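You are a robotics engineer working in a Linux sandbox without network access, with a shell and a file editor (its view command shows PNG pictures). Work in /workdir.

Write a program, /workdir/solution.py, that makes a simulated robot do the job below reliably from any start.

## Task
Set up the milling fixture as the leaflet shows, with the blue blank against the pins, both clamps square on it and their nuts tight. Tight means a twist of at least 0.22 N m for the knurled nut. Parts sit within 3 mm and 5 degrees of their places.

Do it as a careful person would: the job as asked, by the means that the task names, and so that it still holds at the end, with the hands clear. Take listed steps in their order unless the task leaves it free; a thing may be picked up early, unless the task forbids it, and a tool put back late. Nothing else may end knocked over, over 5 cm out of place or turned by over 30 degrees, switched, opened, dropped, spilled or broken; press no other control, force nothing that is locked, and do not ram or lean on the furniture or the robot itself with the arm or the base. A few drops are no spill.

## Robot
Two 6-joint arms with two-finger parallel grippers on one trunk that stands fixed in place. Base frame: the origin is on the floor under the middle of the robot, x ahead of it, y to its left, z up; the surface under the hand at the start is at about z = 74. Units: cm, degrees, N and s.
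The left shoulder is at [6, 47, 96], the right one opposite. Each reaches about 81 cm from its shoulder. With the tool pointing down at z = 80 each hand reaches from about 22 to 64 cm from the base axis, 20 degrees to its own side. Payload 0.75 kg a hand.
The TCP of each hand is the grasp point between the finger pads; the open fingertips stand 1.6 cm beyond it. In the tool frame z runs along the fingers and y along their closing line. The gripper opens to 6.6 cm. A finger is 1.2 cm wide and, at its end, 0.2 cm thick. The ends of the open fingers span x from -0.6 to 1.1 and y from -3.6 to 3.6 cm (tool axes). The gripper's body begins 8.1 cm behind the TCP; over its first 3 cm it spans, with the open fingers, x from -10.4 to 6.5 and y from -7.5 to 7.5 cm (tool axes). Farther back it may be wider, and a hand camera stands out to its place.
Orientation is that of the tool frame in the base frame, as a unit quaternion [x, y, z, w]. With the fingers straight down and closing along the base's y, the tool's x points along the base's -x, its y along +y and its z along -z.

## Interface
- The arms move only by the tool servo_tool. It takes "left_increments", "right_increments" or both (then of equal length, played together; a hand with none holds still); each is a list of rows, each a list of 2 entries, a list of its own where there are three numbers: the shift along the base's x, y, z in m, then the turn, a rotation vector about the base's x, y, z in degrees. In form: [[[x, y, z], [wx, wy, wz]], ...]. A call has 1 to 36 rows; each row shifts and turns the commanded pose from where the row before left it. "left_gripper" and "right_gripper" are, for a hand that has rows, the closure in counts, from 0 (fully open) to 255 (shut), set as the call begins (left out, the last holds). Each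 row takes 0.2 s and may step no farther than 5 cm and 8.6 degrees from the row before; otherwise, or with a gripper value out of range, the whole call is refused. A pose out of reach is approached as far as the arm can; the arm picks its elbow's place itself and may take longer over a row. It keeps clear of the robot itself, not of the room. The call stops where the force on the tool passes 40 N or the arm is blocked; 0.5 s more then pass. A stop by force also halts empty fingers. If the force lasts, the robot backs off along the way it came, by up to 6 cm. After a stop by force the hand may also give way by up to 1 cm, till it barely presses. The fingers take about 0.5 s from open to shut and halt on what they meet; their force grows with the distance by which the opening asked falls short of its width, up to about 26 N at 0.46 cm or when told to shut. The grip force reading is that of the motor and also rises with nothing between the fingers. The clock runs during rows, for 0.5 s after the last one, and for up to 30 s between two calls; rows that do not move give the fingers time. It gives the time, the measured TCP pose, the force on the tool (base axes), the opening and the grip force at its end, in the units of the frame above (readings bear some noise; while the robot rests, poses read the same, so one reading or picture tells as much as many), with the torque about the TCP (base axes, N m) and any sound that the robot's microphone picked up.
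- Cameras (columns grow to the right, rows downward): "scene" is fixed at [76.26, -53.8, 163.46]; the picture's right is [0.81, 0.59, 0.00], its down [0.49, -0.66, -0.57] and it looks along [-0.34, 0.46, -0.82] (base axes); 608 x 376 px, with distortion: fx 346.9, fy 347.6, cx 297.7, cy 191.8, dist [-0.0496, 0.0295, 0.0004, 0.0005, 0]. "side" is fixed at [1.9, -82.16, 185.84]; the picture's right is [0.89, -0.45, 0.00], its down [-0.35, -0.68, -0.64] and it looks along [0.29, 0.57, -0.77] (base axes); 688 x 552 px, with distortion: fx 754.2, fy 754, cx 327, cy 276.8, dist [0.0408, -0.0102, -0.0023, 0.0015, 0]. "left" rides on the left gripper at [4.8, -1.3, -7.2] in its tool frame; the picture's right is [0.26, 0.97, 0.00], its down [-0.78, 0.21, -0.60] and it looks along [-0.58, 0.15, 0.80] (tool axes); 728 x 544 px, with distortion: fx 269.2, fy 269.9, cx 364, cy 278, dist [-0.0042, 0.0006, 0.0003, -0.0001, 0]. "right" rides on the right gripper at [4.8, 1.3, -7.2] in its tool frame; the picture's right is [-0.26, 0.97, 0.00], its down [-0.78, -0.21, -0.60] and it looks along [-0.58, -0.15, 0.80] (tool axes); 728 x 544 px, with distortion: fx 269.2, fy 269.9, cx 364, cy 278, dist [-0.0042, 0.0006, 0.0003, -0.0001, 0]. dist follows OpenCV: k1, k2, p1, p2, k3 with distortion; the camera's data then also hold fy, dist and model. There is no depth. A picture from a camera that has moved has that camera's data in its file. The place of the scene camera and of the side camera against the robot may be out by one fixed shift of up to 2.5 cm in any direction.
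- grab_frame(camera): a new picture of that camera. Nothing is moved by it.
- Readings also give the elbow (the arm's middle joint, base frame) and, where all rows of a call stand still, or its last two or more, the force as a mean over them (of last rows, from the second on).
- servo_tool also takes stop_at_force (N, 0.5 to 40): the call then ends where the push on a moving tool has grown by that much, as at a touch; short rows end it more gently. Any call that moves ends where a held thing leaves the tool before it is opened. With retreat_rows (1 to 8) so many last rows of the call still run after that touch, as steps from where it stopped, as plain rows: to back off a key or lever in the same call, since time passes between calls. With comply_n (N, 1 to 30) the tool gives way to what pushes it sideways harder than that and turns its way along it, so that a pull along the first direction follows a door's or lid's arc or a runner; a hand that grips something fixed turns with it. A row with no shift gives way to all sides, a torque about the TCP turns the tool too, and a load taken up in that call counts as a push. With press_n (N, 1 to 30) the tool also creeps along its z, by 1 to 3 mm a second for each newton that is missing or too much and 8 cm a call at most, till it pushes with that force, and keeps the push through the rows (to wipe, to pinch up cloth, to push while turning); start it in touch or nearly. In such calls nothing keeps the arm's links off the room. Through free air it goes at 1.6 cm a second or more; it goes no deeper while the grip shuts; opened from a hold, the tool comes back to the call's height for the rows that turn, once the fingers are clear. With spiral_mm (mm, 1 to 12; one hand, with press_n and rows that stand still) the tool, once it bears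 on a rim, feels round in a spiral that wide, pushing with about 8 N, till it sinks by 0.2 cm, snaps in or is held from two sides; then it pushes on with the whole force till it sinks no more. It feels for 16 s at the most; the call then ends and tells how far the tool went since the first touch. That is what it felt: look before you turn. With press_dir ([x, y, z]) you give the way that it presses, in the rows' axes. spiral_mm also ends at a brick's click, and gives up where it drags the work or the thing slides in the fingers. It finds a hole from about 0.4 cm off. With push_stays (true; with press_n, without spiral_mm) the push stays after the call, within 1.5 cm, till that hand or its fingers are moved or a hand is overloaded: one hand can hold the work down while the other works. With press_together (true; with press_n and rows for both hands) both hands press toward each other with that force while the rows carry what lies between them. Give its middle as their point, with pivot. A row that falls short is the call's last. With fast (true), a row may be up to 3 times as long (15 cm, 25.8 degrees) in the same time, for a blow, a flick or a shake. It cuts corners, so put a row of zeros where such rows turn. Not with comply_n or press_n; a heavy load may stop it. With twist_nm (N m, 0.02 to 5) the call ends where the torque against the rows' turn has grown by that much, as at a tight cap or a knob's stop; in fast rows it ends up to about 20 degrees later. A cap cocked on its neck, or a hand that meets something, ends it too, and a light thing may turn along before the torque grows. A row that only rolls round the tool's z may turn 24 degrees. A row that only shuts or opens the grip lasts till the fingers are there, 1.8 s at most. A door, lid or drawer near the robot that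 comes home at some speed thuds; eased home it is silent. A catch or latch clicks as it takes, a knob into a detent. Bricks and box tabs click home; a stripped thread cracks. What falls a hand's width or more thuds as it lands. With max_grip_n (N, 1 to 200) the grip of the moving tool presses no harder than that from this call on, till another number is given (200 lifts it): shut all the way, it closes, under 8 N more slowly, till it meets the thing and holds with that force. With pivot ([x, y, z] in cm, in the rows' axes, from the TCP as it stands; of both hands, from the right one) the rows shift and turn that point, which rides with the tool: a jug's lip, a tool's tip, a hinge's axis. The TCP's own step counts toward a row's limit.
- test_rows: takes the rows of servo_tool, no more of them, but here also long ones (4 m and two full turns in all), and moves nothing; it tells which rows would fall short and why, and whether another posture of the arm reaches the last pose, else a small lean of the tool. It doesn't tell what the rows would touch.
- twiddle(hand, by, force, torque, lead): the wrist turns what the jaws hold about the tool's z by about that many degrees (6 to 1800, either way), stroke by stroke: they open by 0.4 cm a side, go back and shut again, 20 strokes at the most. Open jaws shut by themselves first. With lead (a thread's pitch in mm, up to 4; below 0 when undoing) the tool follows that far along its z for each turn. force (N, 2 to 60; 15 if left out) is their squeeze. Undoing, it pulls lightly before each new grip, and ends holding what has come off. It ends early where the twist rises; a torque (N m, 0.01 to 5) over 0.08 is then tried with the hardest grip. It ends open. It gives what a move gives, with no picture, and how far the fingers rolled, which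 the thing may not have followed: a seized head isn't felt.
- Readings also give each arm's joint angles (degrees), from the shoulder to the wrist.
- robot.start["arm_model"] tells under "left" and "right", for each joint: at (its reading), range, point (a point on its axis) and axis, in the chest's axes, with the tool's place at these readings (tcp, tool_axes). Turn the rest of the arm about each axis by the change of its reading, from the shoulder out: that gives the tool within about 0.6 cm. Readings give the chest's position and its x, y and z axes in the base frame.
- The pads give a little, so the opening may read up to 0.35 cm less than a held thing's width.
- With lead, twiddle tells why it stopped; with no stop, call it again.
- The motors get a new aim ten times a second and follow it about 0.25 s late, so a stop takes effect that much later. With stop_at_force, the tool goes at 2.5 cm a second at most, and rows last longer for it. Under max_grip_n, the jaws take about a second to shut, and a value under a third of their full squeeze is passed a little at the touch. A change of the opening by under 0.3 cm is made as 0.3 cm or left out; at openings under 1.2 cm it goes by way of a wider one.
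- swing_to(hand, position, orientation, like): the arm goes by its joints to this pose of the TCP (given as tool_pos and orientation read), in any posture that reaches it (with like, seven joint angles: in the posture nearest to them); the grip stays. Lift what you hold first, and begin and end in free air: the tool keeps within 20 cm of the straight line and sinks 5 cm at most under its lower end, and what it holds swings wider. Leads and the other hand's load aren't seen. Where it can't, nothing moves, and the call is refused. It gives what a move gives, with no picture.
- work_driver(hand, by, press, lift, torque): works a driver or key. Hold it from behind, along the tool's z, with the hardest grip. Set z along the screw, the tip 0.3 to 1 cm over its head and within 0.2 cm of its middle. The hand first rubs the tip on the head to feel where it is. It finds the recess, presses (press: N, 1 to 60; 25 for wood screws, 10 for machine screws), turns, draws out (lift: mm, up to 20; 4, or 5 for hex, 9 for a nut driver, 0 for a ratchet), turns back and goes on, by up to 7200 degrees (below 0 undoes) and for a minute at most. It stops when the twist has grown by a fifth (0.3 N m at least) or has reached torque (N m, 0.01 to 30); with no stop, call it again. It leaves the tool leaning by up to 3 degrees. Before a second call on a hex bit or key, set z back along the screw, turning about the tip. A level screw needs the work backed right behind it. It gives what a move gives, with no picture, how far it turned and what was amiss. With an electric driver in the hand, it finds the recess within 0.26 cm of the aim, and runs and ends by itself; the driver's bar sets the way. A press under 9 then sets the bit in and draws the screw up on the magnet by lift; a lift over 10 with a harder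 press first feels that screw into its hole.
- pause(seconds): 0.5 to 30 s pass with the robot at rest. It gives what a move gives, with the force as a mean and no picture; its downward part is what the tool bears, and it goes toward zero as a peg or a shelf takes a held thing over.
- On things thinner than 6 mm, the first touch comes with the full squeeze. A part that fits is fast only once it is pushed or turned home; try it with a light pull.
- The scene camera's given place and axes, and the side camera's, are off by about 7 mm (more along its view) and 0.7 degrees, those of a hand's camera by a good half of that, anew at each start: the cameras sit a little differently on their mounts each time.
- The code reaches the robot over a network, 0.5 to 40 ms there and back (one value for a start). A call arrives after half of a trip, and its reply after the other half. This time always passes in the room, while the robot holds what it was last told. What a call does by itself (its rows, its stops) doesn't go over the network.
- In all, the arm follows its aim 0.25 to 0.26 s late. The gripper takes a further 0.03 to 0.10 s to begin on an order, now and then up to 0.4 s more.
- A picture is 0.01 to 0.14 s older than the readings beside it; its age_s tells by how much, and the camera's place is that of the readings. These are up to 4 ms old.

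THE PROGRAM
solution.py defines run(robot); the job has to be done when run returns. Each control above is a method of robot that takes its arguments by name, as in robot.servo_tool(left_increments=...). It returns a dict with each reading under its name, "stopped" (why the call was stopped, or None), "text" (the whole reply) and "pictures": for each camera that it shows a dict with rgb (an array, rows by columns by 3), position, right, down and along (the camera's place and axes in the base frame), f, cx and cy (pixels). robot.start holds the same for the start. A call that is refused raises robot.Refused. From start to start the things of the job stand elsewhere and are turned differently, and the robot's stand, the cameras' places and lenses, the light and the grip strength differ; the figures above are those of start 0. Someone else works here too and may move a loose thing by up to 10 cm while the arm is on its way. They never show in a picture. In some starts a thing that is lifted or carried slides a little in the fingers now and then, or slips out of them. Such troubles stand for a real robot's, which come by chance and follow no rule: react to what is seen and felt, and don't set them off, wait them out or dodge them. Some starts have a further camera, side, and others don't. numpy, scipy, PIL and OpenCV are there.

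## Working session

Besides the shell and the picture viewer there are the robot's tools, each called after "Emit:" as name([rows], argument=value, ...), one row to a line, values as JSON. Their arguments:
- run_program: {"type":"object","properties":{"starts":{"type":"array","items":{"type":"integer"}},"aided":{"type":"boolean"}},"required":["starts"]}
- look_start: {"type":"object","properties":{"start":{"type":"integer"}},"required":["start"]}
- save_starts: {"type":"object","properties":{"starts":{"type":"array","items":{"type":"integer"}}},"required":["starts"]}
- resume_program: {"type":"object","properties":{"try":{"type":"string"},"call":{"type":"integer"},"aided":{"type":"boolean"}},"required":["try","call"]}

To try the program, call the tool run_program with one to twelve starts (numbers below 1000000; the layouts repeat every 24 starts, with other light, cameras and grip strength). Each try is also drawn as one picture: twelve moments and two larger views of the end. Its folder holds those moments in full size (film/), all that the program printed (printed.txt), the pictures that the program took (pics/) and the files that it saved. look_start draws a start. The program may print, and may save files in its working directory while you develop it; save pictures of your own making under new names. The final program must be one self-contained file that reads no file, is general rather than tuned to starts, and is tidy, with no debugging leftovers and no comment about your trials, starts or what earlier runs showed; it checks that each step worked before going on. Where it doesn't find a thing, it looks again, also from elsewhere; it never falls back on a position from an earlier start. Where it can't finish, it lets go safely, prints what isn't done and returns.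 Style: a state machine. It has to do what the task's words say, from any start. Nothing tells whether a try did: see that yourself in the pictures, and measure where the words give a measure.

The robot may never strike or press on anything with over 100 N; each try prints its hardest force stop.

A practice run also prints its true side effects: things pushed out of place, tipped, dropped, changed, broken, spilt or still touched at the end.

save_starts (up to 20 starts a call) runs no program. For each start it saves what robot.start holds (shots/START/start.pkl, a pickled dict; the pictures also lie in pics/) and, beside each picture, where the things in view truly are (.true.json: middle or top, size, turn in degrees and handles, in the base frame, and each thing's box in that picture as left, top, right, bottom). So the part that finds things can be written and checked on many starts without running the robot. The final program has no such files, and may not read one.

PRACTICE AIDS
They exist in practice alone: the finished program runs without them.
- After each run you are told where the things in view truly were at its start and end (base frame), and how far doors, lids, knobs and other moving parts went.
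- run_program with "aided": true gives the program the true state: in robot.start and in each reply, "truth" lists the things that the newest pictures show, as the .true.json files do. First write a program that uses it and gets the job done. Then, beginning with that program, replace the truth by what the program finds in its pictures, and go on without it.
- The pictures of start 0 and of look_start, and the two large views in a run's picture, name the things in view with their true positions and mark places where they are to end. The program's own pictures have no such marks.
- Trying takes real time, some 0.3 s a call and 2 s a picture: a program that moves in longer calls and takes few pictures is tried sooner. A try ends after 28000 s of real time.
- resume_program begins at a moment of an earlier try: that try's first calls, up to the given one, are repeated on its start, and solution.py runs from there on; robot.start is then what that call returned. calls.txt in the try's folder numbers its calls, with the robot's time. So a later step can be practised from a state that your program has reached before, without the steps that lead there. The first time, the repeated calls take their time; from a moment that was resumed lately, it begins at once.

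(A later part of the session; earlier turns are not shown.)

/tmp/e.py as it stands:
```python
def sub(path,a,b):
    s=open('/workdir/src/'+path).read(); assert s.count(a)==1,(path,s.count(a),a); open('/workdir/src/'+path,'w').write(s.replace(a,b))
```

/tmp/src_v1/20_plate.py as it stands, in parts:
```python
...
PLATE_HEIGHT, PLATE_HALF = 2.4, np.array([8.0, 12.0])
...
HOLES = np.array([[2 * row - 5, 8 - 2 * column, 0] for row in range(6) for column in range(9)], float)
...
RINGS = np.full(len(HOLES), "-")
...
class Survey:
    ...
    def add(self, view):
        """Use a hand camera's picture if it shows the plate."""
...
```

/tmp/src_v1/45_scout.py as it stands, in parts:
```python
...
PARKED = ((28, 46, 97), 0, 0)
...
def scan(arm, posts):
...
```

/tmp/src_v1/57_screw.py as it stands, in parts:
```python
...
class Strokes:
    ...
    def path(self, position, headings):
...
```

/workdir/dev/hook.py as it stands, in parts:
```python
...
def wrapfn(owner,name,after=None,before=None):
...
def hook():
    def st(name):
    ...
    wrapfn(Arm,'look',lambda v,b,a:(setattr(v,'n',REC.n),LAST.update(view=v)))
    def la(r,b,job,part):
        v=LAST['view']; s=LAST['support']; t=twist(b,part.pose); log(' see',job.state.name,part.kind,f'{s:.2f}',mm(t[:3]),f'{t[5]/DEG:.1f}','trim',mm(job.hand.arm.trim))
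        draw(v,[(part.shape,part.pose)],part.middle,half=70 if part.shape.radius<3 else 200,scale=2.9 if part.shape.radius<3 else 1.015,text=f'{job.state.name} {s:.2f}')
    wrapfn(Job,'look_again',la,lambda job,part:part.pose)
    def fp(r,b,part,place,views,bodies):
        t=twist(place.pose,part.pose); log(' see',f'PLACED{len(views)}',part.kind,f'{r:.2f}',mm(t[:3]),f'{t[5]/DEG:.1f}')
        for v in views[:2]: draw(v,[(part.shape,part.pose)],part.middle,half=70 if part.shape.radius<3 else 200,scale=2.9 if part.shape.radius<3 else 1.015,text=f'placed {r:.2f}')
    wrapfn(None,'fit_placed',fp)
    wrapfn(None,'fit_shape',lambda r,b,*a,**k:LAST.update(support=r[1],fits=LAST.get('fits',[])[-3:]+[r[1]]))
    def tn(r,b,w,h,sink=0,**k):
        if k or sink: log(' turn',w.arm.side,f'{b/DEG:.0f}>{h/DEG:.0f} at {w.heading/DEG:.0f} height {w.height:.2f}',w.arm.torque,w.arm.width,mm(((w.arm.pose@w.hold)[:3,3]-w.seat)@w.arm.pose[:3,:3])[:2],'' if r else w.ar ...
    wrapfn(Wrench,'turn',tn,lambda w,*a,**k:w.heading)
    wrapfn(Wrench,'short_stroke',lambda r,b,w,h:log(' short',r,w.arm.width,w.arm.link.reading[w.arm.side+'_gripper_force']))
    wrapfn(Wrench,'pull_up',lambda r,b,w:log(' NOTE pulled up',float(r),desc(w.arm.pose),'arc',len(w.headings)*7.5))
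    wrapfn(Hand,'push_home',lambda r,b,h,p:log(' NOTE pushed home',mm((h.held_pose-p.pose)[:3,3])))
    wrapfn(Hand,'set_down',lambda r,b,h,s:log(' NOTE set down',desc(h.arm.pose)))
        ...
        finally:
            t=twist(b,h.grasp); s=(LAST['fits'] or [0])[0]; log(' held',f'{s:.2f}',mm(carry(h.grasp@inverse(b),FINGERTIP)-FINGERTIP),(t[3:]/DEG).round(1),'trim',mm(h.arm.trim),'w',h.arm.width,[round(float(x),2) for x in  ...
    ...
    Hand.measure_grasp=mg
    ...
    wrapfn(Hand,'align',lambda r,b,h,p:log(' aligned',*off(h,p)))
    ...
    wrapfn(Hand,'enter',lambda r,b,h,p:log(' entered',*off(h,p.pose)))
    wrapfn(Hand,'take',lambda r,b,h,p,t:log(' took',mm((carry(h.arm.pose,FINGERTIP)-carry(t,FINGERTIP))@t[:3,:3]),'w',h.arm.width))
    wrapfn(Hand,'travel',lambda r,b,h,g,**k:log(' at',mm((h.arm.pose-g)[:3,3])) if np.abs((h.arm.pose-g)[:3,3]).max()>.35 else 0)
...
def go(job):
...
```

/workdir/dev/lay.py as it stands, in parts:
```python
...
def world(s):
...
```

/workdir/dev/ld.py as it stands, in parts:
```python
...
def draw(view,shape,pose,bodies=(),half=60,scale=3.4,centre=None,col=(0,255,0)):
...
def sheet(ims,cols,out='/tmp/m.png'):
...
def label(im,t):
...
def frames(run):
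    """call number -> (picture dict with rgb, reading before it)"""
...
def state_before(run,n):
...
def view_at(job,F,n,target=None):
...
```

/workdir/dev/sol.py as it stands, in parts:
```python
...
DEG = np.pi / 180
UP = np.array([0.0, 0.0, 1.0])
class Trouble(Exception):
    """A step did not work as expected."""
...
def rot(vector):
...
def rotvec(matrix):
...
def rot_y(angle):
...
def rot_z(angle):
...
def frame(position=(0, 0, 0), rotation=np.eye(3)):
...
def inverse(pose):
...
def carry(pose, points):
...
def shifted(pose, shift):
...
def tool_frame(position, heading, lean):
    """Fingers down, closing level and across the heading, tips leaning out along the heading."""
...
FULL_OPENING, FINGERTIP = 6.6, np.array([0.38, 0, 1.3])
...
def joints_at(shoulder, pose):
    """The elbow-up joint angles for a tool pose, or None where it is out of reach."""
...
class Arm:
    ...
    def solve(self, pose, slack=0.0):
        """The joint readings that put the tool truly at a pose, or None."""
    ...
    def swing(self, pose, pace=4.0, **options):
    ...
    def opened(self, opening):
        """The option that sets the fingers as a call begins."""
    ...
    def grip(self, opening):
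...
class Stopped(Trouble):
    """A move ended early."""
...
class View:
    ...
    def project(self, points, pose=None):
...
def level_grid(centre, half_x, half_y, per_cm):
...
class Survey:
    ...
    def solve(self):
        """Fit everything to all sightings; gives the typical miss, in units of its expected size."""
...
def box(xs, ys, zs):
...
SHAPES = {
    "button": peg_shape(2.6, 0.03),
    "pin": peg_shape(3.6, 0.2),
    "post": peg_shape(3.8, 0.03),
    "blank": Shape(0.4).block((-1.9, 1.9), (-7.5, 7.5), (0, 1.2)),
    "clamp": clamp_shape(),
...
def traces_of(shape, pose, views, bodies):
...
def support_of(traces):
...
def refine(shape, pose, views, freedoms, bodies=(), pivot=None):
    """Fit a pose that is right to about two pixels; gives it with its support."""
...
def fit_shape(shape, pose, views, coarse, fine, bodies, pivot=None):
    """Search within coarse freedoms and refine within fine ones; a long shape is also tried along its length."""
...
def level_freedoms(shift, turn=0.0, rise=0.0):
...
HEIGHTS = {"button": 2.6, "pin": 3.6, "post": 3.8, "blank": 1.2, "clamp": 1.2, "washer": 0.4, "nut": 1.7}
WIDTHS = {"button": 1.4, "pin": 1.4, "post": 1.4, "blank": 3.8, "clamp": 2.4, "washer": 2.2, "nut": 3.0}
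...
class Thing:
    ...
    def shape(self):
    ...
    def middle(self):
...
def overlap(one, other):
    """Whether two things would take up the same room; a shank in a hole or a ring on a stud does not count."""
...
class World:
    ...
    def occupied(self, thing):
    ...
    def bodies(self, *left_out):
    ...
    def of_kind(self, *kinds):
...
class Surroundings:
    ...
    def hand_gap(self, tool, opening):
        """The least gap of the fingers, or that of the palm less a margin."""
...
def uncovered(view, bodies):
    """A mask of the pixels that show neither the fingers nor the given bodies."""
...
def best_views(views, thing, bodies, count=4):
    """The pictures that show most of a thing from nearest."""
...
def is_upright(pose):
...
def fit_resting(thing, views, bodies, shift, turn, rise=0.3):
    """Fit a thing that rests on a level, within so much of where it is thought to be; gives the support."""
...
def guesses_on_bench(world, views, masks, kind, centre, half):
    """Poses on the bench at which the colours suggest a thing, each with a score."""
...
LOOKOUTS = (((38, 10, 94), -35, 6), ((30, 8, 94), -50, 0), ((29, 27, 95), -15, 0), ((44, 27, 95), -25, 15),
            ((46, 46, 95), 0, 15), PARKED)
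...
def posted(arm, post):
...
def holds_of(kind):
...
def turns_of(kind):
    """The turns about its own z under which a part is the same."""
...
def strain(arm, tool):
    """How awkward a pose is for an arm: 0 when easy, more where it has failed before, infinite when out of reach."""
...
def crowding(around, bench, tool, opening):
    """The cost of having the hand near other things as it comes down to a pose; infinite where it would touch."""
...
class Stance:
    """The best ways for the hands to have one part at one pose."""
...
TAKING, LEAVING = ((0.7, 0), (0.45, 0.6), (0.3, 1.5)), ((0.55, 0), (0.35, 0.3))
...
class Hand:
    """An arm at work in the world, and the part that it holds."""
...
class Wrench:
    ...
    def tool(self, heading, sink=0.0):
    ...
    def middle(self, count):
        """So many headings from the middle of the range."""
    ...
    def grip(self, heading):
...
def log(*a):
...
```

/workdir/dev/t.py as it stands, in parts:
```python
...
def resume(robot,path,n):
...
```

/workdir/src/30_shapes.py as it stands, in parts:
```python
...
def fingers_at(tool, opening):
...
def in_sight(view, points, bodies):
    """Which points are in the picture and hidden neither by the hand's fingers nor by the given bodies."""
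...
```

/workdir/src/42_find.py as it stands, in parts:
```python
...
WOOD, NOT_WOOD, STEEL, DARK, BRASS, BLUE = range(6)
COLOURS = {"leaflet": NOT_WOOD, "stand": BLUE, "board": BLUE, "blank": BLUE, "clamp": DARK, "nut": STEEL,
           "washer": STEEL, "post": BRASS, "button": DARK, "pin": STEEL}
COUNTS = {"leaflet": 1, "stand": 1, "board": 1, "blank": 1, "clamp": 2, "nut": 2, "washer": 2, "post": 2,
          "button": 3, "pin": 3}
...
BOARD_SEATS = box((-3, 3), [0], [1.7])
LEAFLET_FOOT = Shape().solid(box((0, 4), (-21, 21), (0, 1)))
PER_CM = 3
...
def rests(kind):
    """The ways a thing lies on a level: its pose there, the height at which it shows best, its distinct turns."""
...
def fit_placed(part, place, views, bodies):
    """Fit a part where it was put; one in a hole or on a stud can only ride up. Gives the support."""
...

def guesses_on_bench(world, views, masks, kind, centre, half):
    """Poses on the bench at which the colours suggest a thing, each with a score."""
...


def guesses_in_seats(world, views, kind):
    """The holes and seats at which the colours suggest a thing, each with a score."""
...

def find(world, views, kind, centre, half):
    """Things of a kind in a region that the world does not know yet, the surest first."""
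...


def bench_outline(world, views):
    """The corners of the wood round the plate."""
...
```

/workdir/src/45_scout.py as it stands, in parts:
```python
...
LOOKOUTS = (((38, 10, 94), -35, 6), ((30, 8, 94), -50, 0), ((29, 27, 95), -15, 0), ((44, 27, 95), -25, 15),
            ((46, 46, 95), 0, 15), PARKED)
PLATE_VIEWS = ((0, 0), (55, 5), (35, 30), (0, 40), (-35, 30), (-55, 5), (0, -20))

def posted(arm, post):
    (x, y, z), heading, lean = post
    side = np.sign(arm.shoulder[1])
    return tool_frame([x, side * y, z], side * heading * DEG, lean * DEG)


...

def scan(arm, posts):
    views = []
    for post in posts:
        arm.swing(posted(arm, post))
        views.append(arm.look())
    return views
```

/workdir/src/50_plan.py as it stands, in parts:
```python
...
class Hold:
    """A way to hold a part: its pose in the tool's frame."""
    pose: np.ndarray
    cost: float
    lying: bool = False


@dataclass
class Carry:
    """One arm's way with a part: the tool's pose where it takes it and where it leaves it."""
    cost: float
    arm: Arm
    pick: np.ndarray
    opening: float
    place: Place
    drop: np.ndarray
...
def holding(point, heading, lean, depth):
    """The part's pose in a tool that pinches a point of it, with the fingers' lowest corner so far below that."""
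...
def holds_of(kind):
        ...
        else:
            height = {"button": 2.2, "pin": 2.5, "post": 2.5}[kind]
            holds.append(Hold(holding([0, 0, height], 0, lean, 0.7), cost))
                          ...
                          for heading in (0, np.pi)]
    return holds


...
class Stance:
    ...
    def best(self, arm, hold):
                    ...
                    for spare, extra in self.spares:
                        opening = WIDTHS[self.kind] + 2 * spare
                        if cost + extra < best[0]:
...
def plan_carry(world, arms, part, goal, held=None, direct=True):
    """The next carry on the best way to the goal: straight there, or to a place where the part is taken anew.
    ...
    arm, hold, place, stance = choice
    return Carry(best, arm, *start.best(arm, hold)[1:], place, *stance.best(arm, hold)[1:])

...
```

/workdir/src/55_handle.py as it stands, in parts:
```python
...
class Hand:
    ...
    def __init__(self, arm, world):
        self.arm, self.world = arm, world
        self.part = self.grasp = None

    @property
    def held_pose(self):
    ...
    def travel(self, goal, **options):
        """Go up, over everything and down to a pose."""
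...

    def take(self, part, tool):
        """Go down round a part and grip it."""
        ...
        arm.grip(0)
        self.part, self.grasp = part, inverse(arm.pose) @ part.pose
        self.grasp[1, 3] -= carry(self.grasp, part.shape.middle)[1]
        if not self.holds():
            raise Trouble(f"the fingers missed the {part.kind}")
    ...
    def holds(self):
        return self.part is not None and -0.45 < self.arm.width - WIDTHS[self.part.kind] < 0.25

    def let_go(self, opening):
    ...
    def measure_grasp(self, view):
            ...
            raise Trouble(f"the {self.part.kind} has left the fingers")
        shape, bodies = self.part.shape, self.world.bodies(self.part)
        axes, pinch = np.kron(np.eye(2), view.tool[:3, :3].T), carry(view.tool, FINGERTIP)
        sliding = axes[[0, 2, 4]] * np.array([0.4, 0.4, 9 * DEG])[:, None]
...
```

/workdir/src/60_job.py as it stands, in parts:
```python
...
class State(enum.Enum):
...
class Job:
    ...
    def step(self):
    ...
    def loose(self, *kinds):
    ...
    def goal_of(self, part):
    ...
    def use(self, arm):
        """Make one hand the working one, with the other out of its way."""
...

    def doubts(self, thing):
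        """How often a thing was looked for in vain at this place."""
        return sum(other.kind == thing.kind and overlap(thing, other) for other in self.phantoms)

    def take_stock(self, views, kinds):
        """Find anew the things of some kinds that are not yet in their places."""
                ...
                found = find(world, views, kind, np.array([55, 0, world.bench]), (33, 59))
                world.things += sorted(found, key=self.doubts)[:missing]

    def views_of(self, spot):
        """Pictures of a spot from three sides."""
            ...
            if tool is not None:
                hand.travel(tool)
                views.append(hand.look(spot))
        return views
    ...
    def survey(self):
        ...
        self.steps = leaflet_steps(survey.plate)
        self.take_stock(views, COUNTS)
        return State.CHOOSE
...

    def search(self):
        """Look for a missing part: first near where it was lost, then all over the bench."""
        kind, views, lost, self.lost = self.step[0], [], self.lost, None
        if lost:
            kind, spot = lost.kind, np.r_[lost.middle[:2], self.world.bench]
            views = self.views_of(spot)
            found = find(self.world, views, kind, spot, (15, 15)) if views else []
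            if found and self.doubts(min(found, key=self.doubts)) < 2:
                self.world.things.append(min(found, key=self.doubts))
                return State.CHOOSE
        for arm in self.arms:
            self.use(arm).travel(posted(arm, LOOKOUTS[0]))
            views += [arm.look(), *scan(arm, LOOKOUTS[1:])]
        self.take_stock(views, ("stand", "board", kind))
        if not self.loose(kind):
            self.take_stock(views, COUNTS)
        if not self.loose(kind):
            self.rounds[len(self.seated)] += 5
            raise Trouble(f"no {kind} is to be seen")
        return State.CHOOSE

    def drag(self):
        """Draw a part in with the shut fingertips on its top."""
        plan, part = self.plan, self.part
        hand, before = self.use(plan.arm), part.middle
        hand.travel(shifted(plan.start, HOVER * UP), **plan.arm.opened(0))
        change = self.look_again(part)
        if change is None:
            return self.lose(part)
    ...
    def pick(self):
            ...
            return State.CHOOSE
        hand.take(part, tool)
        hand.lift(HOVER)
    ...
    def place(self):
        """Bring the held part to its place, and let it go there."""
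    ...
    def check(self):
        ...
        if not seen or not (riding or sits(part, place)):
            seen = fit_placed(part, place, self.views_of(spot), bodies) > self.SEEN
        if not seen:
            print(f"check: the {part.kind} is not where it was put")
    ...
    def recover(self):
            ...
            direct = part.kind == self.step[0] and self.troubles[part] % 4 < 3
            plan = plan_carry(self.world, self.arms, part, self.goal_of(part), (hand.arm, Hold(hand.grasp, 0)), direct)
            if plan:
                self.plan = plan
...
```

View /tmp/m.png

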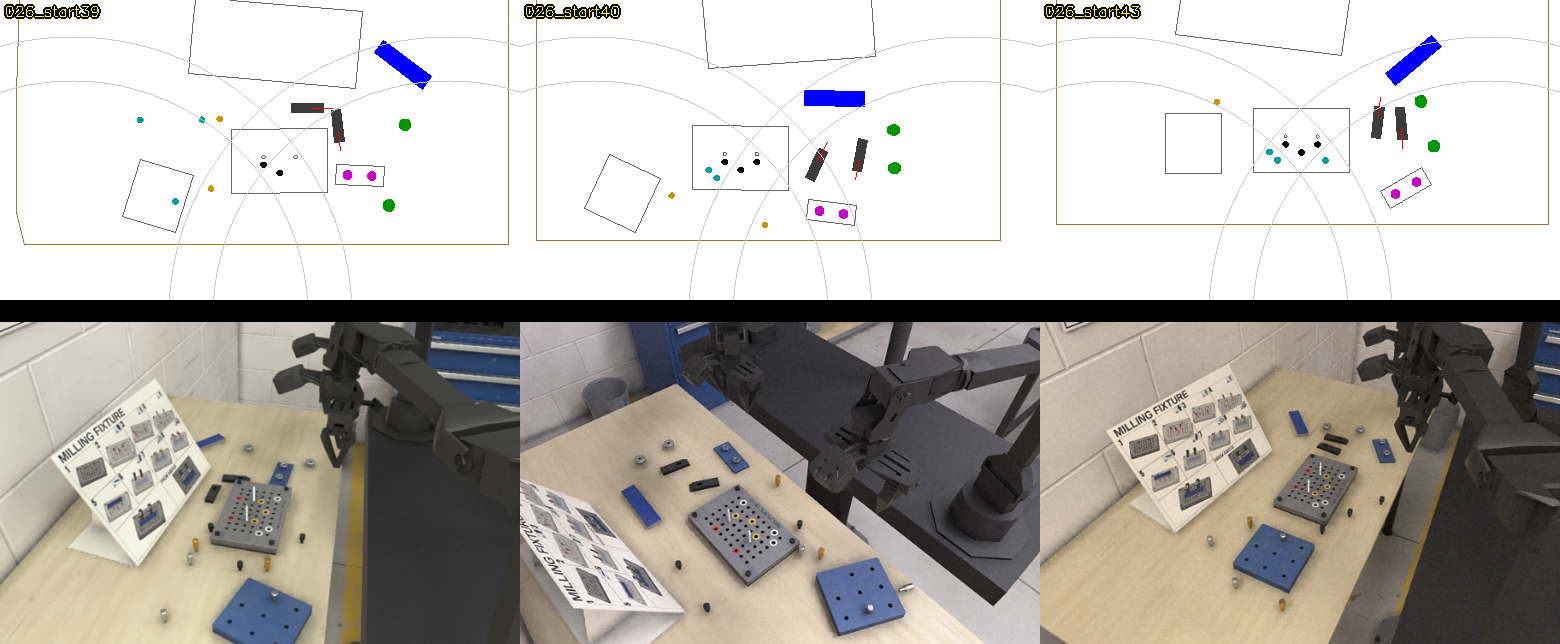

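```bash
cd /workdir; cat > dev/t32.py <<'E'
import sys; sys.path.insert(0,'/workdir/dev')
from ld import *
run='026_start43'; job=state_before(run,57); F=frames(run); W=job.world
views=[view_at(job,F,n,np.array([0,0,0.])) for n in F if n<=56]
t=Thing('post',frame([40.8,37.8,W.bench])); bodies=W.bodies(); ims=[]
print([a.wood for a in job.arms])
for v in best_views(views,t,bodies,6):
    c=v.project(t.middle); px=v.rgb[int(c[1]),int(c[0])]; tone=np.log((px+8.)/(v.arm.wood+8)); print(v.n,px,tone.mean().round(2),(tone[2]-tone[0]).round(2))
    ims.append(label(draw(v,t.shape,t.pose,half=35,scale=3.5),str(v.n)))
masks=[uncovered(v,bodies) for v in views]
for s,p in guesses_on_bench(W,views,masks,'post',np.array([55,0,W.bench]),(33,59)):
    t=Thing('post',p); sup=fit_resting(t,best_views(views,t,bodies),bodies,.5,.2); print(round(s,2),p[:3,3].round(1),is_upright(p),round(sup,2),t.middle)
sheet(ims,6)
E
python3 dev/t32.py
```

```text
[array([175., 160., 133.]), array([170., 161., 138.])]
36 [104  78  31] -0.82 -0.86
30 [145 108  44] -0.52 -0.82
24 [32 30 25] -1.49 0.07
0.87 [42.  33.  73.9] True 0.12 [42.05 32.75 75.75]
0.54 [40.  38.7 73.9] True 0.28 [40.62 39.28 75.46]
0.41 [41.  36.7 73.9] True 0.3 [41.1  37.11 76.04]
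0.41 [44.  37.7 74.6] False 0.09 [42.43 37.37 74.64]
0.41 [40.  37.7 74.6] False 0.04 [42.13 38.27 74.85]
```

View /tmp/m.png

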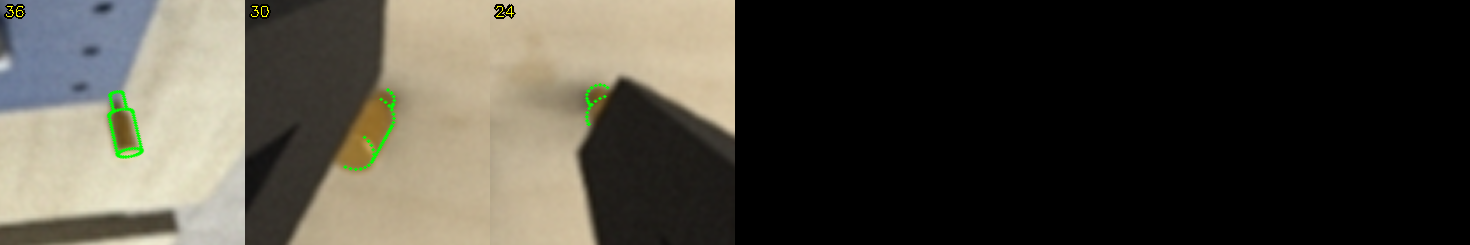

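```bash
cd /workdir; grep -n "def in_sight" -A16 src/30_shapes.py; cat > dev/t33.py <<'E'
import sys; sys.path.insert(0,'/workdir/dev')
from ld import *
import copy
run='026_start43'; job=state_before(run,57); F=frames(run); W=job.world
v0=view_at(job,F,30,np.array([0,0,0.])); arm=v0.arm
g=level_grid([50,0,W.bench+1.5],28,58,.5); G=g.reshape(-1,3)
def cover(post,opening,side):
    a=job.link.arms[side]; v=copy.copy(v0); v.tool=posted(a,post); v.pose=v.tool@a.nominal_mount; v.fingers=fingers_at(v.tool,opening)
    ok=np.all([in_sight(v,G+d,[]) for d in ([1,0,-1],[-1,0,-1],[0,1,1.5],[0,-1,1.5])],axis=0)
    d=np.linalg.norm(G-v.eye,axis=1); return ok*np.clip((62-d)/25,0,1)
def total(posts,opening): return sum(cover(p,opening,s) for p in posts for s in ('left','right'))
def show(t,txt):
    im=cv2.applyColorMap(np.uint8(np.clip(t.reshape(g.shape[:2])/4,0,1)*255),cv2.COLORMAP_JET)[...,::-1]
    if g[1,0,0]==g[0,0,0]: im=im.transpose(1,0,2)
    return label(cv2.resize(np.ascontiguousarray(im[::-1,::-1]),None,fx=8,fy=8,interpolation=0),txt)
if __name__=='__main__':
    sheet([show(total(LOOKOUTS,6.6),'open'),show(total(LOOKOUTS,0),'shut'),cv2.resize(v0.rgb,(364,272))],3)
    core=(G[:,0]>25)&(G[:,0]<73)&(np.abs(G[:,1])<56)
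    for o in (6.6,0): t=total(LOOKOUTS,o)[core]; print(o,np.percentile(t,[0,1,5,20,50]))
E
python3 dev/t33.py
```

```text
189:def in_sight(view, points, bodies):
190-    """Which points are in the picture and hidden neither by the hand's fingers nor by the given bodies."""
191-    pixels = view.project(points)
192-    seen = np.all((pixels > 4) & (pixels < np.array(view.rgb.shape[1::-1]) - 5), axis=1)
193-    seen &= (points - view.eye) @ view.pose[:3, 2] > 2
194-    way = unit(points.mean(axis=0) - view.eye)
195-    spread = np.linalg.norm(points - points.mean(axis=0), axis=1).max()
196-    for shape, pose in [*view.fingers, *bodies]:
197-        if np.linalg.norm(np.cross(carry(pose, shape.middle) - view.eye, way)) < shape.radius + spread:
198-            back = inverse(pose)
199-            seen &= ~shape.hides(carry(back, points + 0.15 * unit(view.eye - points)), carry(back, view.eye), 0.04)
200-    return seen
201-
202-
203-class Trace:
204-    """A shape's outline in a picture, and how it moves when the shape does."""
205-
6.6 [0.   0.87 1.25 2.   2.81]
0 [0.   0.   0.   0.88 2.  ]
```

View /tmp/m.png

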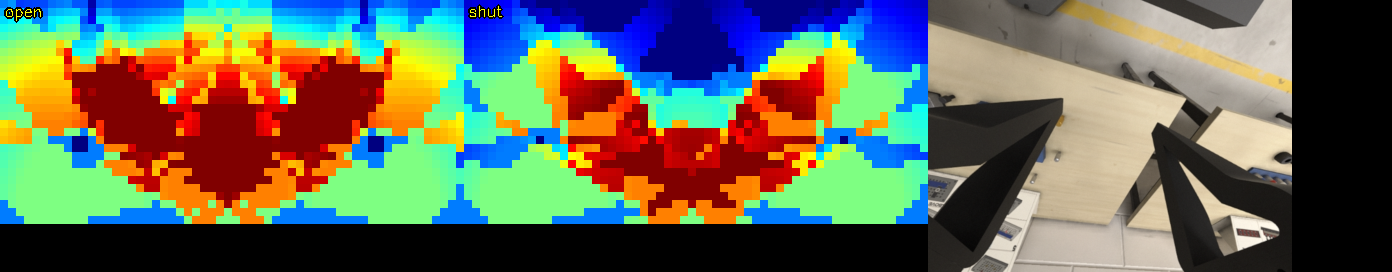

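```bash
cd /workdir; cat > dev/t34.py <<'E'
from t33 import *
a=job.link.arms['left']; core=(G[:,0]>23)&(G[:,0]<76)&(np.abs(G[:,1])<57)
c=[((x,y,95),h,l) for x in (30,36,42,46) for y in (14,22,30,38,46,54) for h in (-45,-20,0,20,45) for l in (0,15)]
c=[p for p in c if strain(a,posted(a,p))<1.5]; cv=[total([p],6.6) for p in c]; t=total(LOOKOUTS,6.6); ims=[]
for k in range(3):
    i=np.argmax([-np.exp(-(t+x)[core]*1.2).sum() for x in cv]); t=t+cv[i]; print(c[i],np.percentile(t[core],[0,1,5,20,50])); ims.append(show(t,str(c[i])))
sheet(ims,3)
E
cd dev; time python3 t34.py
```

```text
((30, 38, 95), -20, 0) [0.54 1.12 1.47 2.08 3.  ]
((46, 38, 95), -45, 0) [1.09 1.34 1.99 2.83 3.51]
((46, 22, 95), 20, 0) [1.49 1.73 2.11 3.   4.  ]
real	0m4.238s
user	0m4.335s
sys	0m0.052s
```

```bash
cd /workdir; python3 - <<'E'
exec(open('/tmp/e.py').read())
# lookouts
sub('45_scout.py','''            ((46, 46, 95), 0, 15), PARKED)''','''            ((46, 38, 95), -45, 0), ((46, 46, 95), 0, 15), ((30, 38, 95), -20, 0), PARKED)''')
sub('45_scout.py','''def posted(arm, post):
    (x, y, z), heading, lean = post
    side = np.sign(arm.shoulder[1])
    return tool_frame([x, side * y, z], side * heading * DEG, lean * DEG)''','''def posted(arm, post, swivel=0):
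    (x, y, z), heading, lean = post
    side = np.sign(arm.shoulder[1])
    return tool_frame([x, side * y, z], side * (heading + swivel) * DEG, lean * DEG)''')
sub('45_scout.py','''def scan(arm, posts):
    views = []
    for post in posts:
        arm.swing(posted(arm, post))
''','''def scan(arm, posts, swivel=0):
    views = []
    for post in posts:
        arm.swing(posted(arm, post, swivel), **arm.opened(FULL_OPENING))
''')
sub('60_job.py','''                hand.travel(tool)
                views.append''','''                hand.travel(tool, **hand.arm.opened(FULL_OPENING))
                views.append''')
sub('60_job.py','''                world.things += sorted(found, key=self.doubts)[:missing]
''','''                world.things += self.believed(found)[:missing]
''')
sub('60_job.py','''    def doubts(self, thing):
        """How often a thing was looked for in vain at this place."""
        return sum(other.kind == thing.kind and overlap(thing, other) for other in self.phantoms)
''','''    def believed(self, found):
        """The things found, less those that were twice looked for in vain at the same place; doubtful ones last."""
        def doubts(thing):
            return sum(other.kind == thing.kind and overlap(thing, other) for other in self.phantoms)

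        return sorted([thing for thing in found if doubts(thing) < 2], key=doubts)
''')
s=open('src/60_job.py').read(); a=s.index('    def search(self):'); b=s.index('    def drag(self):')
s=s[:a]+'''    def search(self):
        """Look for a missing part: first near where it was lost, then all over the bench, then on the plate."""
        world, kind, views, lost, self.lost = self.world, self.step[0], [], self.lost, None
        if lost:
            kind, spot = lost.kind, np.r_[lost.middle[:2], world.bench]
            views = self.views_of(spot)
            found = self.believed(find(world, views, kind, spot, (15, 15))) if views else []
            if found:
                world.things.append(found[0])
                return State.CHOOSE
        swivel = (15, -15, 0)[self.rounds[len(self.seated)] % 3]
        for arm in self.arms:
            self.use(arm).travel(posted(arm, LOOKOUTS[0]))
            views += scan(arm, LOOKOUTS, swivel)
        self.take_stock(views, ("stand", "board", kind))
        if len(world.of_kind(kind)) < COUNTS[kind]:
            for top in world.of_kind(*TOPS):
                world.things += self.believed(find_on_top(world, self.views_of(top.middle), kind, top))[:1]
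                if len(world.of_kind(kind)) == COUNTS[kind]:
                    break
        if not self.loose(kind):
            self.take_stock(views, [other for other in COUNTS if other not in TOPS])
        if not self.loose(kind):
            self.rounds[len(self.seated)] += 5
            raise Trouble(f"no {kind} is to be seen")
        return State.CHOOSE

'''+s[b:]
s=s.replace("self.take_stock(views, [other for other in COUNTS if other not in TOPS])","self.take_stock(views, COUNTS)")
open('src/60_job.py','w').write(s)
# find on tops
s=open('src/42_find.py').read(); a=s.index('def find(world'); b=s.index('def bench_outline')
s=s[:a]+'''def confirmed(world, views, kind, guesses):
    """The things that the edges bear out, the surest first; a guess is a score, a pose and how far off it may be."""
    bodies, rated, found = world.bodies(), [], []
    for score, pose, shift in guesses:
        thing = Thing(kind, pose)
        if not world.occupied(thing):
            nearest = best_views(views, thing, bodies)
            if kind == "leaflet":
                fit_resting(thing, nearest, bodies, 3.0, 0.06)
            support = fit_resting(thing, nearest, bodies, shift, min(0.2, 0.8 / thing.shape.radius))
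            if support > 0.2 and support + 0.4 * score > (0.57 if COLOURS[kind] in (STEEL, NOT_WOOD) else 0.66):
                rated.append((support + 0.4 * score, thing))
    for _, thing in sorted(rated, key=lambda pair: -pair[0]):
        if not any(overlap(thing, other) for other in found):
            found.append(thing)
    return found


def find(world, views, kind, centre, half):
    """Things of a kind in a region that the world does not know yet."""
    masks, shift = [uncovered(view, world.bodies()) for view in views], 0.5 if SHAPES[kind].radius < 3 else 0.9
    guesses = [(*guess, shift) for guess in guesses_on_bench(world, views, masks, kind, centre, half)]
    guesses += [(*guess, 0.15) for guess in guesses_in_seats(world, views, kind)]
    return confirmed(world, views, kind, [guess for guess in guesses if np.all(np.abs(guess[1][:3, 3] - centre)[:2] < half)])


def find_on_top(world, views, kind, base):
    """Things of a kind that have fallen on the plate or the stand; colour tells little there, so every pose is tried."""
    shape, (rest, _, turns), (*half, height), guesses = SHAPES[kind], rests(kind)[-1], TOPS[base.kind], []
    freedoms = level_freedoms(1.4, turns[1] / 2 if len(turns) > 1 else 0)
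    for x, y, turn in itertools.product(*[np.arange(1.4 - size, size, 2.8) for size in half], turns):
        pose = search(shape, base.pose @ frame([x, y, height], rot_z(turn)) @ rest, views, freedoms)
        guesses.append((support_of(traces_of(shape, pose, views, ())), pose, 0.3))
    return confirmed(world, views, kind, sorted(guesses, key=lambda guess: -guess[0])[:20])


'''+s[b:]
s=s.replace('''LEAFLET_FOOT =''','''TOPS = {"plate": (*PLATE_HALF, 0.0), "stand": (7, 7.5, 2.2)}
LEAFLET_FOOT =''',1)
open('src/42_find.py','w').write(s)
sub('42_find.py','''def guesses_on_bench(''','''def fit_cocked(part, place, views, bodies):
    """Fit a part that may stand askew in its hole's mouth or hang on its stud's end; gives the support."""
    start, freedoms = shifted(place.pose, (place.entry - 0.4) * UP), np.diag([0.1, 0.1, 0.4, 0.35, 0.35, 0])[:5]
    part.pose, support = fit_shape(part.shape, start, views, freedoms, 0.5 * freedoms, bodies, start[:3, 3])
    return support


def guesses_on_bench(''')
sub('60_job.py','''            seen = fit_placed(part, place, self.views_of(spot), bodies) > self.SEEN
''','''            views = self.views_of(spot)
            seen = any(fit(part, place, views, bodies) > self.SEEN for fit in (fit_placed, fit_cocked))
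''')
# rough holds
sub('50_plan.py','''    """A way to hold a part: its pose in the tool's frame."""
    pose: np.ndarray
    cost: float
    lying: bool = False
''','''    """A way to hold a part: its pose in the tool's frame.

    A rough hold, aslant or end to end, only serves to lift a lying peg to a better spot; it gives the span it needs.
    """
    pose: np.ndarray
    cost: float
    lying: bool = False
    span: float = 0.0
''')
sub('50_plan.py','''    arm: Arm
    pick: np.ndarray
''','''    arm: Arm
    hold: Hold
    pick: np.ndarray
''')
sub('50_plan.py','''    return Carry(best, arm, *start''','''    return Carry(best, arm, hold, *start''')
s=open('src/50_plan.py').read(); a=s.index('''            height = {"button": 2.2'''); b=s.index('    return holds\n')
s=s[:a]+'''            length, lying = HEIGHTS[kind], frame(rotation=rot_y(np.pi / 2))
            height = min(length - 0.4, 2.5)
            holds.append(Hold(holding([0, 0, height], 0, lean, 0.7), cost))
            ways = [(height, heading, 0.0) for heading in (0, 180) if degrees % 10 == 0 or abs(degrees) == 45]
            if abs(degrees) in (0, 25, 35, 45):
                ways += [(height, heading, 2.7) for heading in (40, 140, 220, 320)] + [(length / 2, 90, length)]
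            holds += [Hold(holding([along, 0, 0], heading * DEG, lean, 0.56) @ lying, cost + (7 if span else 1), True, span)
                      for along, heading, span in ways]
'''+s[b:]
s=s.replace("opening = WIDTHS[self.kind] + 2 * spare","opening = (hold.span or WIDTHS[self.kind]) + 2 * spare")
open('src/50_plan.py','w').write(s)
sub('55_handle.py','''        self.part = self.grasp = None
''','''        self.part = self.grasp = None
        self.span = 0.0
''')
sub('55_handle.py','''    def take(self, part, tool):''','''    def take(self, part, tool, span):''')
sub('55_handle.py','''        self.part, self.grasp = part, inverse(arm.pose) @ part.pose
        self.grasp[1, 3] -= carry(self.grasp, part.shape.middle)[1]
''','''        self.part, self.grasp, self.span = part, inverse(arm.pose) @ part.pose, span
        if not span:
            self.grasp[1, 3] -= carry(self.grasp, part.shape.middle)[1]
''')
sub('55_handle.py','''        return self.part is not None and -0.45 < self.arm.width - WIDTHS[self.part.kind] < 0.25
''','''        if self.part is None:
            return False
        return self.arm.width > 0.5 if self.span else -0.45 < self.arm.width - WIDTHS[self.part.kind] < 0.25
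''')
sub('55_handle.py','''        shape, bodies = self.part.shape, self.world.bodies(self.part)
''','''        if self.span:
            return
        shape, bodies = self.part.shape, self.world.bodies(self.part)
''')
sub('60_job.py','''hand.take(part, tool)''','''hand.take(part, tool, plan.hold.span)''')
sub('60_job.py','''            plan = plan_carry(self.world, self.arms, part, self.goal_of(part), (hand.arm, Hold(hand.grasp, 0)), direct)
''','''            held = hand.arm, Hold(hand.grasp, 0, span=hand.span)
            plan = plan_carry(self.world, self.arms, part, self.goal_of(part), held, direct)
''')
s=open('dev/hook.py').read()
s=s.replace("lambda r,b,h,p,t:log(' took'","lambda r,b,h,p,t,sp:log(' took'+(' NOTE rough' if sp else '')")
s=s.replace("    wrapfn(None,'fit_placed',fp)","    wrapfn(None,'fit_placed',fp); wrapfn(None,'fit_cocked',fp)\n    wrapfn(None,'find_on_top',lambda r,b,w,v,k,base:log(' NOTE on top',base.kind,[t.middle for t in r],f'cpu {time.process_time()-b:.0f}'),lambda *a:time.process_time())")
open('dev/hook.py','w').write(s)
E
grep -n "PLATE_HALF" src/20_plate.py | head -2; bash dev/build.sh dev/rec.py dev/t.py; cat > dev/t35.py <<'E'
import sys; sys.path.insert(0,'/workdir/dev')
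from ld import *
def desc(T): return f"{T[:3,3].round(1)} h{np.arctan2(-T[0,1],T[1,1])/DEG:.0f} l{np.arctan2(-T[2,0],-T[2,2])/DEG:.0f}"
for run,n in (('026_start39',101),('026_start40',185)):
    job=state_before(run,n); W=job.world; part=job.loose(job.step[0])
    if not part: part=[job.lost]; W.things+=part
    t0=time.time(); p=plan_carry(W,job.arms,part[0],job.step[1]); print(run,part[0].middle,time.time()-t0,p and (p.cost,p.arm.side,p.hold.span,p.opening,desc(p.pick),desc(p.drop)))
run='023_start32'; job=state_before(run,129); F=frames(run); W=job.world
views=[view_at(job,F,n,job.step[1].pose[:3,3]) for n in F if 130<=n<=137]; part=job.loose('button')[0]
print(fit_cocked(part,job.step[1],views,W.bodies(part)),part.middle-W.plate[:3,3],rotvec(part.pose)/DEG)
ims=[draw(v,part.shape,part.pose,half=40) for v in views]; W.things.remove(part)
for kind in ('pin','washer','nut','button'):
    t0=time.time(); r=find_on_top(W,views,kind,W.things[0]); print(kind,time.time()-t0,[t.middle for t in r])
sheet(ims,3)
E
python3 dev/t35.py
```

```text
69:PLATE_HEIGHT, PLATE_HALF = 2.4, np.array([8.0, 12.0])
026_start39 [57.35 -2.25 74.67] 0.08109831809997559 None
026_start40 [29.8   5.76 74.68] 5.133460521697998 (14.925565957048091, 'right', 3.6, 5.0, '[29.8  5.9 75.8] h44 l15', '[ 39.6 -13.2  75.6] h23 l-15')
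0.33220765765770105 [-1.15 -3.74  0.52] [-9.82 -6.68  0.31]
pin 44.125970125198364 []
washer 0.7469978332519531 [array([49.56,  6.13, 76.34])]
nut 1.1308577060699463 []
button 44.75682044029236 []
```

```bash
cd /workdir; cat > dev/t36.py <<'E'
import sys; sys.path.insert(0,'/workdir/dev')
from ld import *
def desc(T): return f"{T[:3,3].round(1)} h{np.arctan2(-T[0,1],T[1,1])/DEG:.0f} l{np.arctan2(-T[2,0],-T[2,2])/DEG:.0f}"
job=state_before('026_start39',101); W=job.world; part=job.loose('button') or [job.lost]; part=part[0]
print(part.pose.round(2),W.bench); st=Stance(W,part,part.pose,TAKING)
for arm in job.arms:
  for h in holds_of('button'):
    for turn in turns_of('button'):
        T=part.pose@turn@inverse(h.pose)
        if abs(T[2,1])<.1 and T[2,2]<-.62 and strain(arm,T)<np.inf: print(arm.side,h.span,desc(T),round(strain(arm,T),1),arm.solve(shifted(T,4*UP),3*DEG) is not None,crowding(st.around,st.bench,T,(h.span or 1.4)+.6),round(st.around.hand_gap(T,3),2),round(min(carry(p,s.corners)[:,2].min() for s,p in fingers_at(T,3))-st.bench,2))
E
python3 dev/t36.py | head -40
```

```text
[[-0.   -0.85 -0.53 58.07]
 [ 0.   -0.53  0.85 -3.41]
 [-1.    0.    0.   74.67]
 [ 0.    0.    0.    1.  ]] 73.91683306368056
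left 0.0 [56.3 -0.6 75.1] h122 l-50 2.5 True inf -0.59 0.02
left 0.0 [56.6 -1.1 75.9] h-58 l40 1.9 True inf -0.73 0.18
left 0.0 [56.3 -0.6 75.2] h122 l-45 2.1 True inf -0.55 0.03
left 0.0 [56.5 -1.  75.9] h-58 l45 1.7 True inf -1.22 0.18
left 0.0 [56.4 -0.7 75.3] h122 l-40 2.2 True inf -0.39 0.05
left 0.0 [56.5 -0.9 75.9] h-58 l50 2.2 True inf -1.62 0.18
left 0.0 [56.6 -1.  75.7] h-58 l50 2.3 True inf -1.68 0.03
left 0.0 [56.3 -0.6 75.4] h122 l-40 2.0 True inf -0.33 0.17
left 0.0 [56.6 -1.1 75.8] h-58 l45 1.9 True inf -1.42 0.04
left 0.0 [56.3 -0.5 75.4] h122 l-45 2.0 True inf -0.48 0.17
left 0.0 [56.2 -0.4 75.3] h122 l-50 2.4 True inf -0.5 0.17
right 2.6 [56.5 -2.8 75.1] h-148 l-45 2.2 True inf -3.15 -0.05
right 2.6 [56.7 -2.8 75.4] h-148 l-30 3.1 True inf -2.57 -0.02
right 2.6 [56.5 -2.8 75.5] h-148 l-35 1.7 True inf -3.05 0.12
right 2.6 [56.4 -2.9 75.4] h-148 l-40 1.4 True inf -3.15 0.15
right 2.6 [56.3 -3.  75.4] h-148 l-45 2.1 True inf -3.15 0.17
right 2.6 [56.5 -2.8 75.7] h-148 l-30 2.8 True inf -2.41 0.25
right 2.6 [56.5 -2.9 75.4] h-148 l-40 1.4 True inf -3.15 0.1
right 2.6 [56.5 -2.9 75.5] h-148 l-35 1.7 True inf -2.99 0.18
right 2.6 [56.3 -3.  75.4] h-148 l-45 2.1 True inf -3.15 0.17
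right 2.6 [56.5 -2.8 75.7] h-148 l-30 2.8 True inf -2.41 0.25
```

View /tmp/m.png

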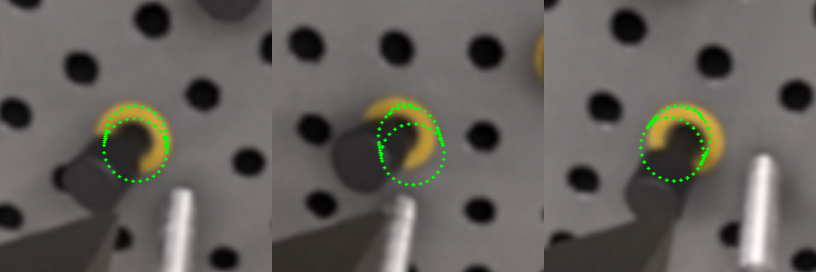

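```bash
cd /workdir; python3 - <<'E'
exec(open('/tmp/e.py').read())
sub('50_plan.py','''ways += [(height, heading, 2.7) for heading in (40, 140, 220, 320)] + [(length / 2, 90, length)]''','''ways += [(height, heading, 2.7) for heading in (40, 140, 220, 320)]
                ways += [(length / 2, heading, length) for heading in (90, 270)]''')
sub('42_find.py','''(place.entry - 0.4) * UP), np.diag([0.1, 0.1, 0.4, 0.35, 0.35, 0])[:5]''','''(place.entry - 0.3) * UP), np.diag([0.1, 0.1, 0.2, 0.35, 0.35, 0])[:5]''')
E
bash dev/build.sh dev/rec.py dev/t.py; cat >> dev/t36.py <<'E'
print(collections.Counter(h.span for h in holds_of('button')))
for h in holds_of('button'):
    if h.span==2.7:
        T=part.pose@inverse(h.pose); arm=job.arms[0]; q=joints_at(arm.shoulder,T)
        if q is not None: print(desc(T),T[2,1].round(2),(q/DEG).round(),(arm.offsets/DEG).round(1),strain(arm,T))
E
python3 dev/t36.py | tail -n +12 | grep -v "h-148" | head -40; sed -i 's/^for kind in (.pin.,.*/for kind in ():/' dev/t35.py; python3 dev/t35.py
```

```text
left 0.0 [56.3 -0.6 75.4] h122 l-40 2.0 True inf -0.33 0.17
left 0.0 [56.6 -1.1 75.8] h-58 l45 1.9 True inf -1.42 0.04
left 0.0 [56.3 -0.5 75.4] h122 l-45 2.0 True inf -0.48 0.17
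left 0.0 [56.2 -0.4 75.3] h122 l-50 2.4 True inf -0.5 0.17
right 2.6 [57.  -2.6 75.7] h32 l45 1.7 True inf -1.3 -0.05
right 2.6 [57.2 -2.4 75.8] h32 l30 2.0 True 0.16566221082968635 0.65 -0.02
right 2.6 [57.  -2.6 75.9] h32 l40 0.8 True inf -0.76 0.11
right 2.6 [57.  -2.5 76. ] h32 l35 0.6 True inf 0.0 0.18
right 2.6 [56.8 -2.7 75.9] h32 l45 1.7 True inf -1.07 0.18
right 2.6 [57.1 -2.5 76. ] h32 l30 1.6 True 0.0485482782436424 0.72 0.26
right 2.6 [57.  -2.5 75.9] h32 l35 0.6 True inf 0.0 0.13
right 2.6 [56.9 -2.6 75.9] h32 l40 0.8 True inf -0.76 0.16
right 2.6 [56.8 -2.7 75.9] h32 l45 1.7 True inf -1.07 0.18
right 2.6 [57.1 -2.5 76. ] h32 l30 1.6 True 0.048548278243640546 0.72 0.26
Counter({0.0: 39, 2.7: 28, 2.6: 14})
[56.5 -1.4 76. ] h-18 l35 -0.0 [-49.  74.  28.  23.  49. -41.] [0.1 0.  0.1 0.3 1.1 1.7] inf
[56.3 -1.3 75.9] h-18 l45 -0.0 [-50.  67.  47.  43.  33. -62.] [0.1 0.  0.1 0.3 1.1 1.7] inf
[55.9 -1.2 75.5] h162 l-35 0.0 [-49.  72.  34.  24.  46. 137.] [0.1 0.  0.1 0.3 1.1 1.7] inf
[55.7 -1.2 75.4] h162 l-45 0.0 [-50.  66.  50.  45.  32. 116.] [0.1 0.  0.1 0.3 1.1 1.7] inf
026_start39 [57.35 -2.25 74.67] 2.2728655338287354 (np.float64(17.793098473117116), 'right', 2.6, 4.0, '[57.2 -2.4 75.8] h32 l30', '[31.4  1.9 75.7] h112 l0')
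026_start40 [29.8   5.76 74.68] 7.100347518920898 (14.925565957048091, 'right', 3.6, 5.0, '[29.8  5.9 75.8] h44 l15', '[ 39.6 -13.2  75.6] h23 l-15')
0.28639095775850676 [-1.17 -3.55  0.79] [-19.79  -8.25   0.4 ]
```

```bash
cd /workdir; cat > dev/t37.py <<'E'
import sys; sys.path.insert(0,'/workdir/dev')
from ld import *
run='023_start32'; job=state_before(run,129); F=frames(run); W=job.world; pl=job.step[1]
views=[view_at(job,F,n,pl.pose[:3,3]) for n in F if 130<=n<=137]; part=job.loose('button')[0]; B=W.bodies(part)
R=[]
for a,b,z in itertools.product(range(-36,37,6),range(-36,37,6),(1.0,1.2,1.4)):
    P=frame(pl.pose[:3,3]+1.5*UP,rot(np.array([a,b,0])*DEG))@frame([0,0,z-1.5])
    R.append((support_of(traces_of(part.shape,P,views,B)),a,b,z,P))
R.sort(key=lambda r:-r[0]); print([r[:4] for r in R[:6]])
P,s=refine(part.shape,R[0][4],views,np.diag([.05,.05,.1,.1,.1,0])[:5],B); print(s,carry(P,part.shape.middle)-W.plate[:3,3])
sheet([draw(v,part.shape,P,half=40) for v in views],3)
E
python3 dev/t37.py
```

```text
[(np.float64(0.39751394013894453), 18, -6, 1.2), (np.float64(0.391479625651368), 24, -6, 1.2), (np.float64(0.35715209236874795), 12, -12, 1.4), (np.float64(0.35406370883871796), 24, -6, 1.0), (np.float64(0.35332502205286553), 18, -12, 1.2), (np.float64(0.34655615933954265), 18, -6, 1.4)]
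0.45679138337767417 [-1.12 -4.32  1.06]
```

View /tmp/m.png

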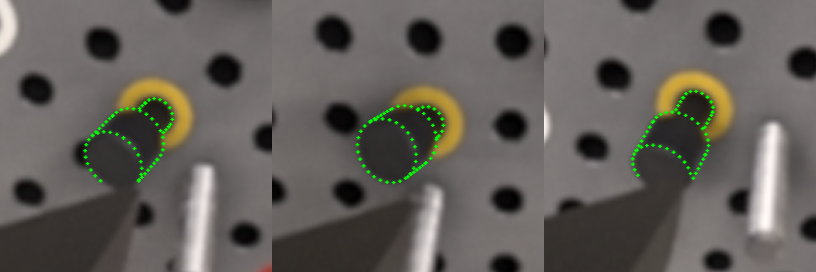

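```bash
cd /workdir; python3 - <<'E'
exec(open('/tmp/e.py').read())
s=open('src/42_find.py').read(); a=s.index('    start, freedoms = shifted(place.pose, (place.entry - 0.3)'); b=s.index('def guesses_on_bench')
s=s[:a]+'''    mouth = place.pose[:3, 3] + place.entry * UP
    poses = [frame(mouth, rot(tilt)) @ frame(-0.3 * UP) for tilt in box(*[np.arange(-30, 31, 6) * DEG] * 2, [0])]
    start = max(poses, key=lambda pose: support_of(traces_of(part.shape, pose, views, bodies)))
    part.pose, support = refine(part.shape, start, views, np.diag([0.05, 0.05, 0.1, 0.1, 0.1, 0])[:5], bodies)
    return support


'''+s[b:]
s=s.replace('''        guesses.append((support_of(traces_of(shape, pose, views, ())), pose, 0.3))
''','''        if kind != "washer" or np.linalg.norm(rings - pose[:3, 3], axis=1).min() > 0.5:
            guesses.append((support_of(traces_of(shape, pose, views, ())), pose, 0.3))
''').replace('''    freedoms = level_freedoms(1.4, turns[1] / 2 if len(turns) > 1 else 0)
''','''    freedoms = level_freedoms(1.4, turns[1] / 2 if len(turns) > 1 else 0)
    rings = carry(world.plate, HOLES[RINGS != "-"])
''')
open('src/42_find.py','w').write(s)
sub('60_job.py','''            seen = any(fit(part, place, views, bodies) > self.SEEN for fit in (fit_placed, fit_cocked))
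''','''            seen = fit_placed(part, place, views, bodies) > self.SEEN
            seen = seen or (place.release and fit_cocked(part, place, views, bodies) > self.SEEN)
''')
E
grep -n "RINGS" src/20_plate.py | head -3; grep -n "^def box" -A4 src/*.py
cat > dev/x31.py <<'E'
def run(robot):
    import glob,os
    here=RUN; job=resume(robot,f'{RUN}/state_{CALL:04d}.pkz',CALL); hook(); done=set(); tr=Hand.travel
    def travel(h,goal,**k):
        if h.part and job.state is State.PLACE and h.part.kind in DROP and h.part.kind not in done and job.plan.place is job.step[1]:
            done.add(h.part.kind); tr(h,shifted(goal,np.array(DROP[h.part.kind])),**k); h.arm.grip(h.arm.width+1.5); h.arm.grip(0); log('NOTE DROPPED',h.part.kind); raise Stopped('dropped on purpose')
        return tr(h,goal,**k)
    Hand.travel=travel; go(job)
E
sed '/^def run(robot):/,$d' dev/hook.py > /tmp/h.py; ls runs/026_start37/state_* | head -3
echo "RUN='026_start37'; CALL=57; DROP=dict(button=[2,3,1],pin=[3,-2,1],post=[0,3,2],washer=[4,0,1],clamp=[0,-22,3],nut=[-14,-8,3])" > /tmp/p.py; bash dev/build.sh dev/rec.py dev/t.py; python3 dev/t35.py | tail -1
```

```text
73:RINGS = np.full(len(HOLES), "-")
74:RINGS[list(BUTTON_HOLES)], RINGS[list(PIN_HOLES)], RINGS[list(POST_HOLES)] = "y", "w", "r"
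89:        return grid[:0, 0], RINGS[:0]
src/30_shapes.py:9:def box(xs, ys, zs):
src/30_shapes.py-10-    return np.array(list(itertools.product(xs, ys, zs)), float)
src/30_shapes.py-11-
src/30_shapes.py-12-
src/30_shapes.py-13-def rectangle(xs, ys, height):
runs/026_start37/state_0058.pkz
runs/026_start37/state_0074.pkz
runs/026_start37/state_0089.pkz
0.44013032273157504 [-1.1  -4.32  1.  ] [16.95 -9.67  0.64]
```

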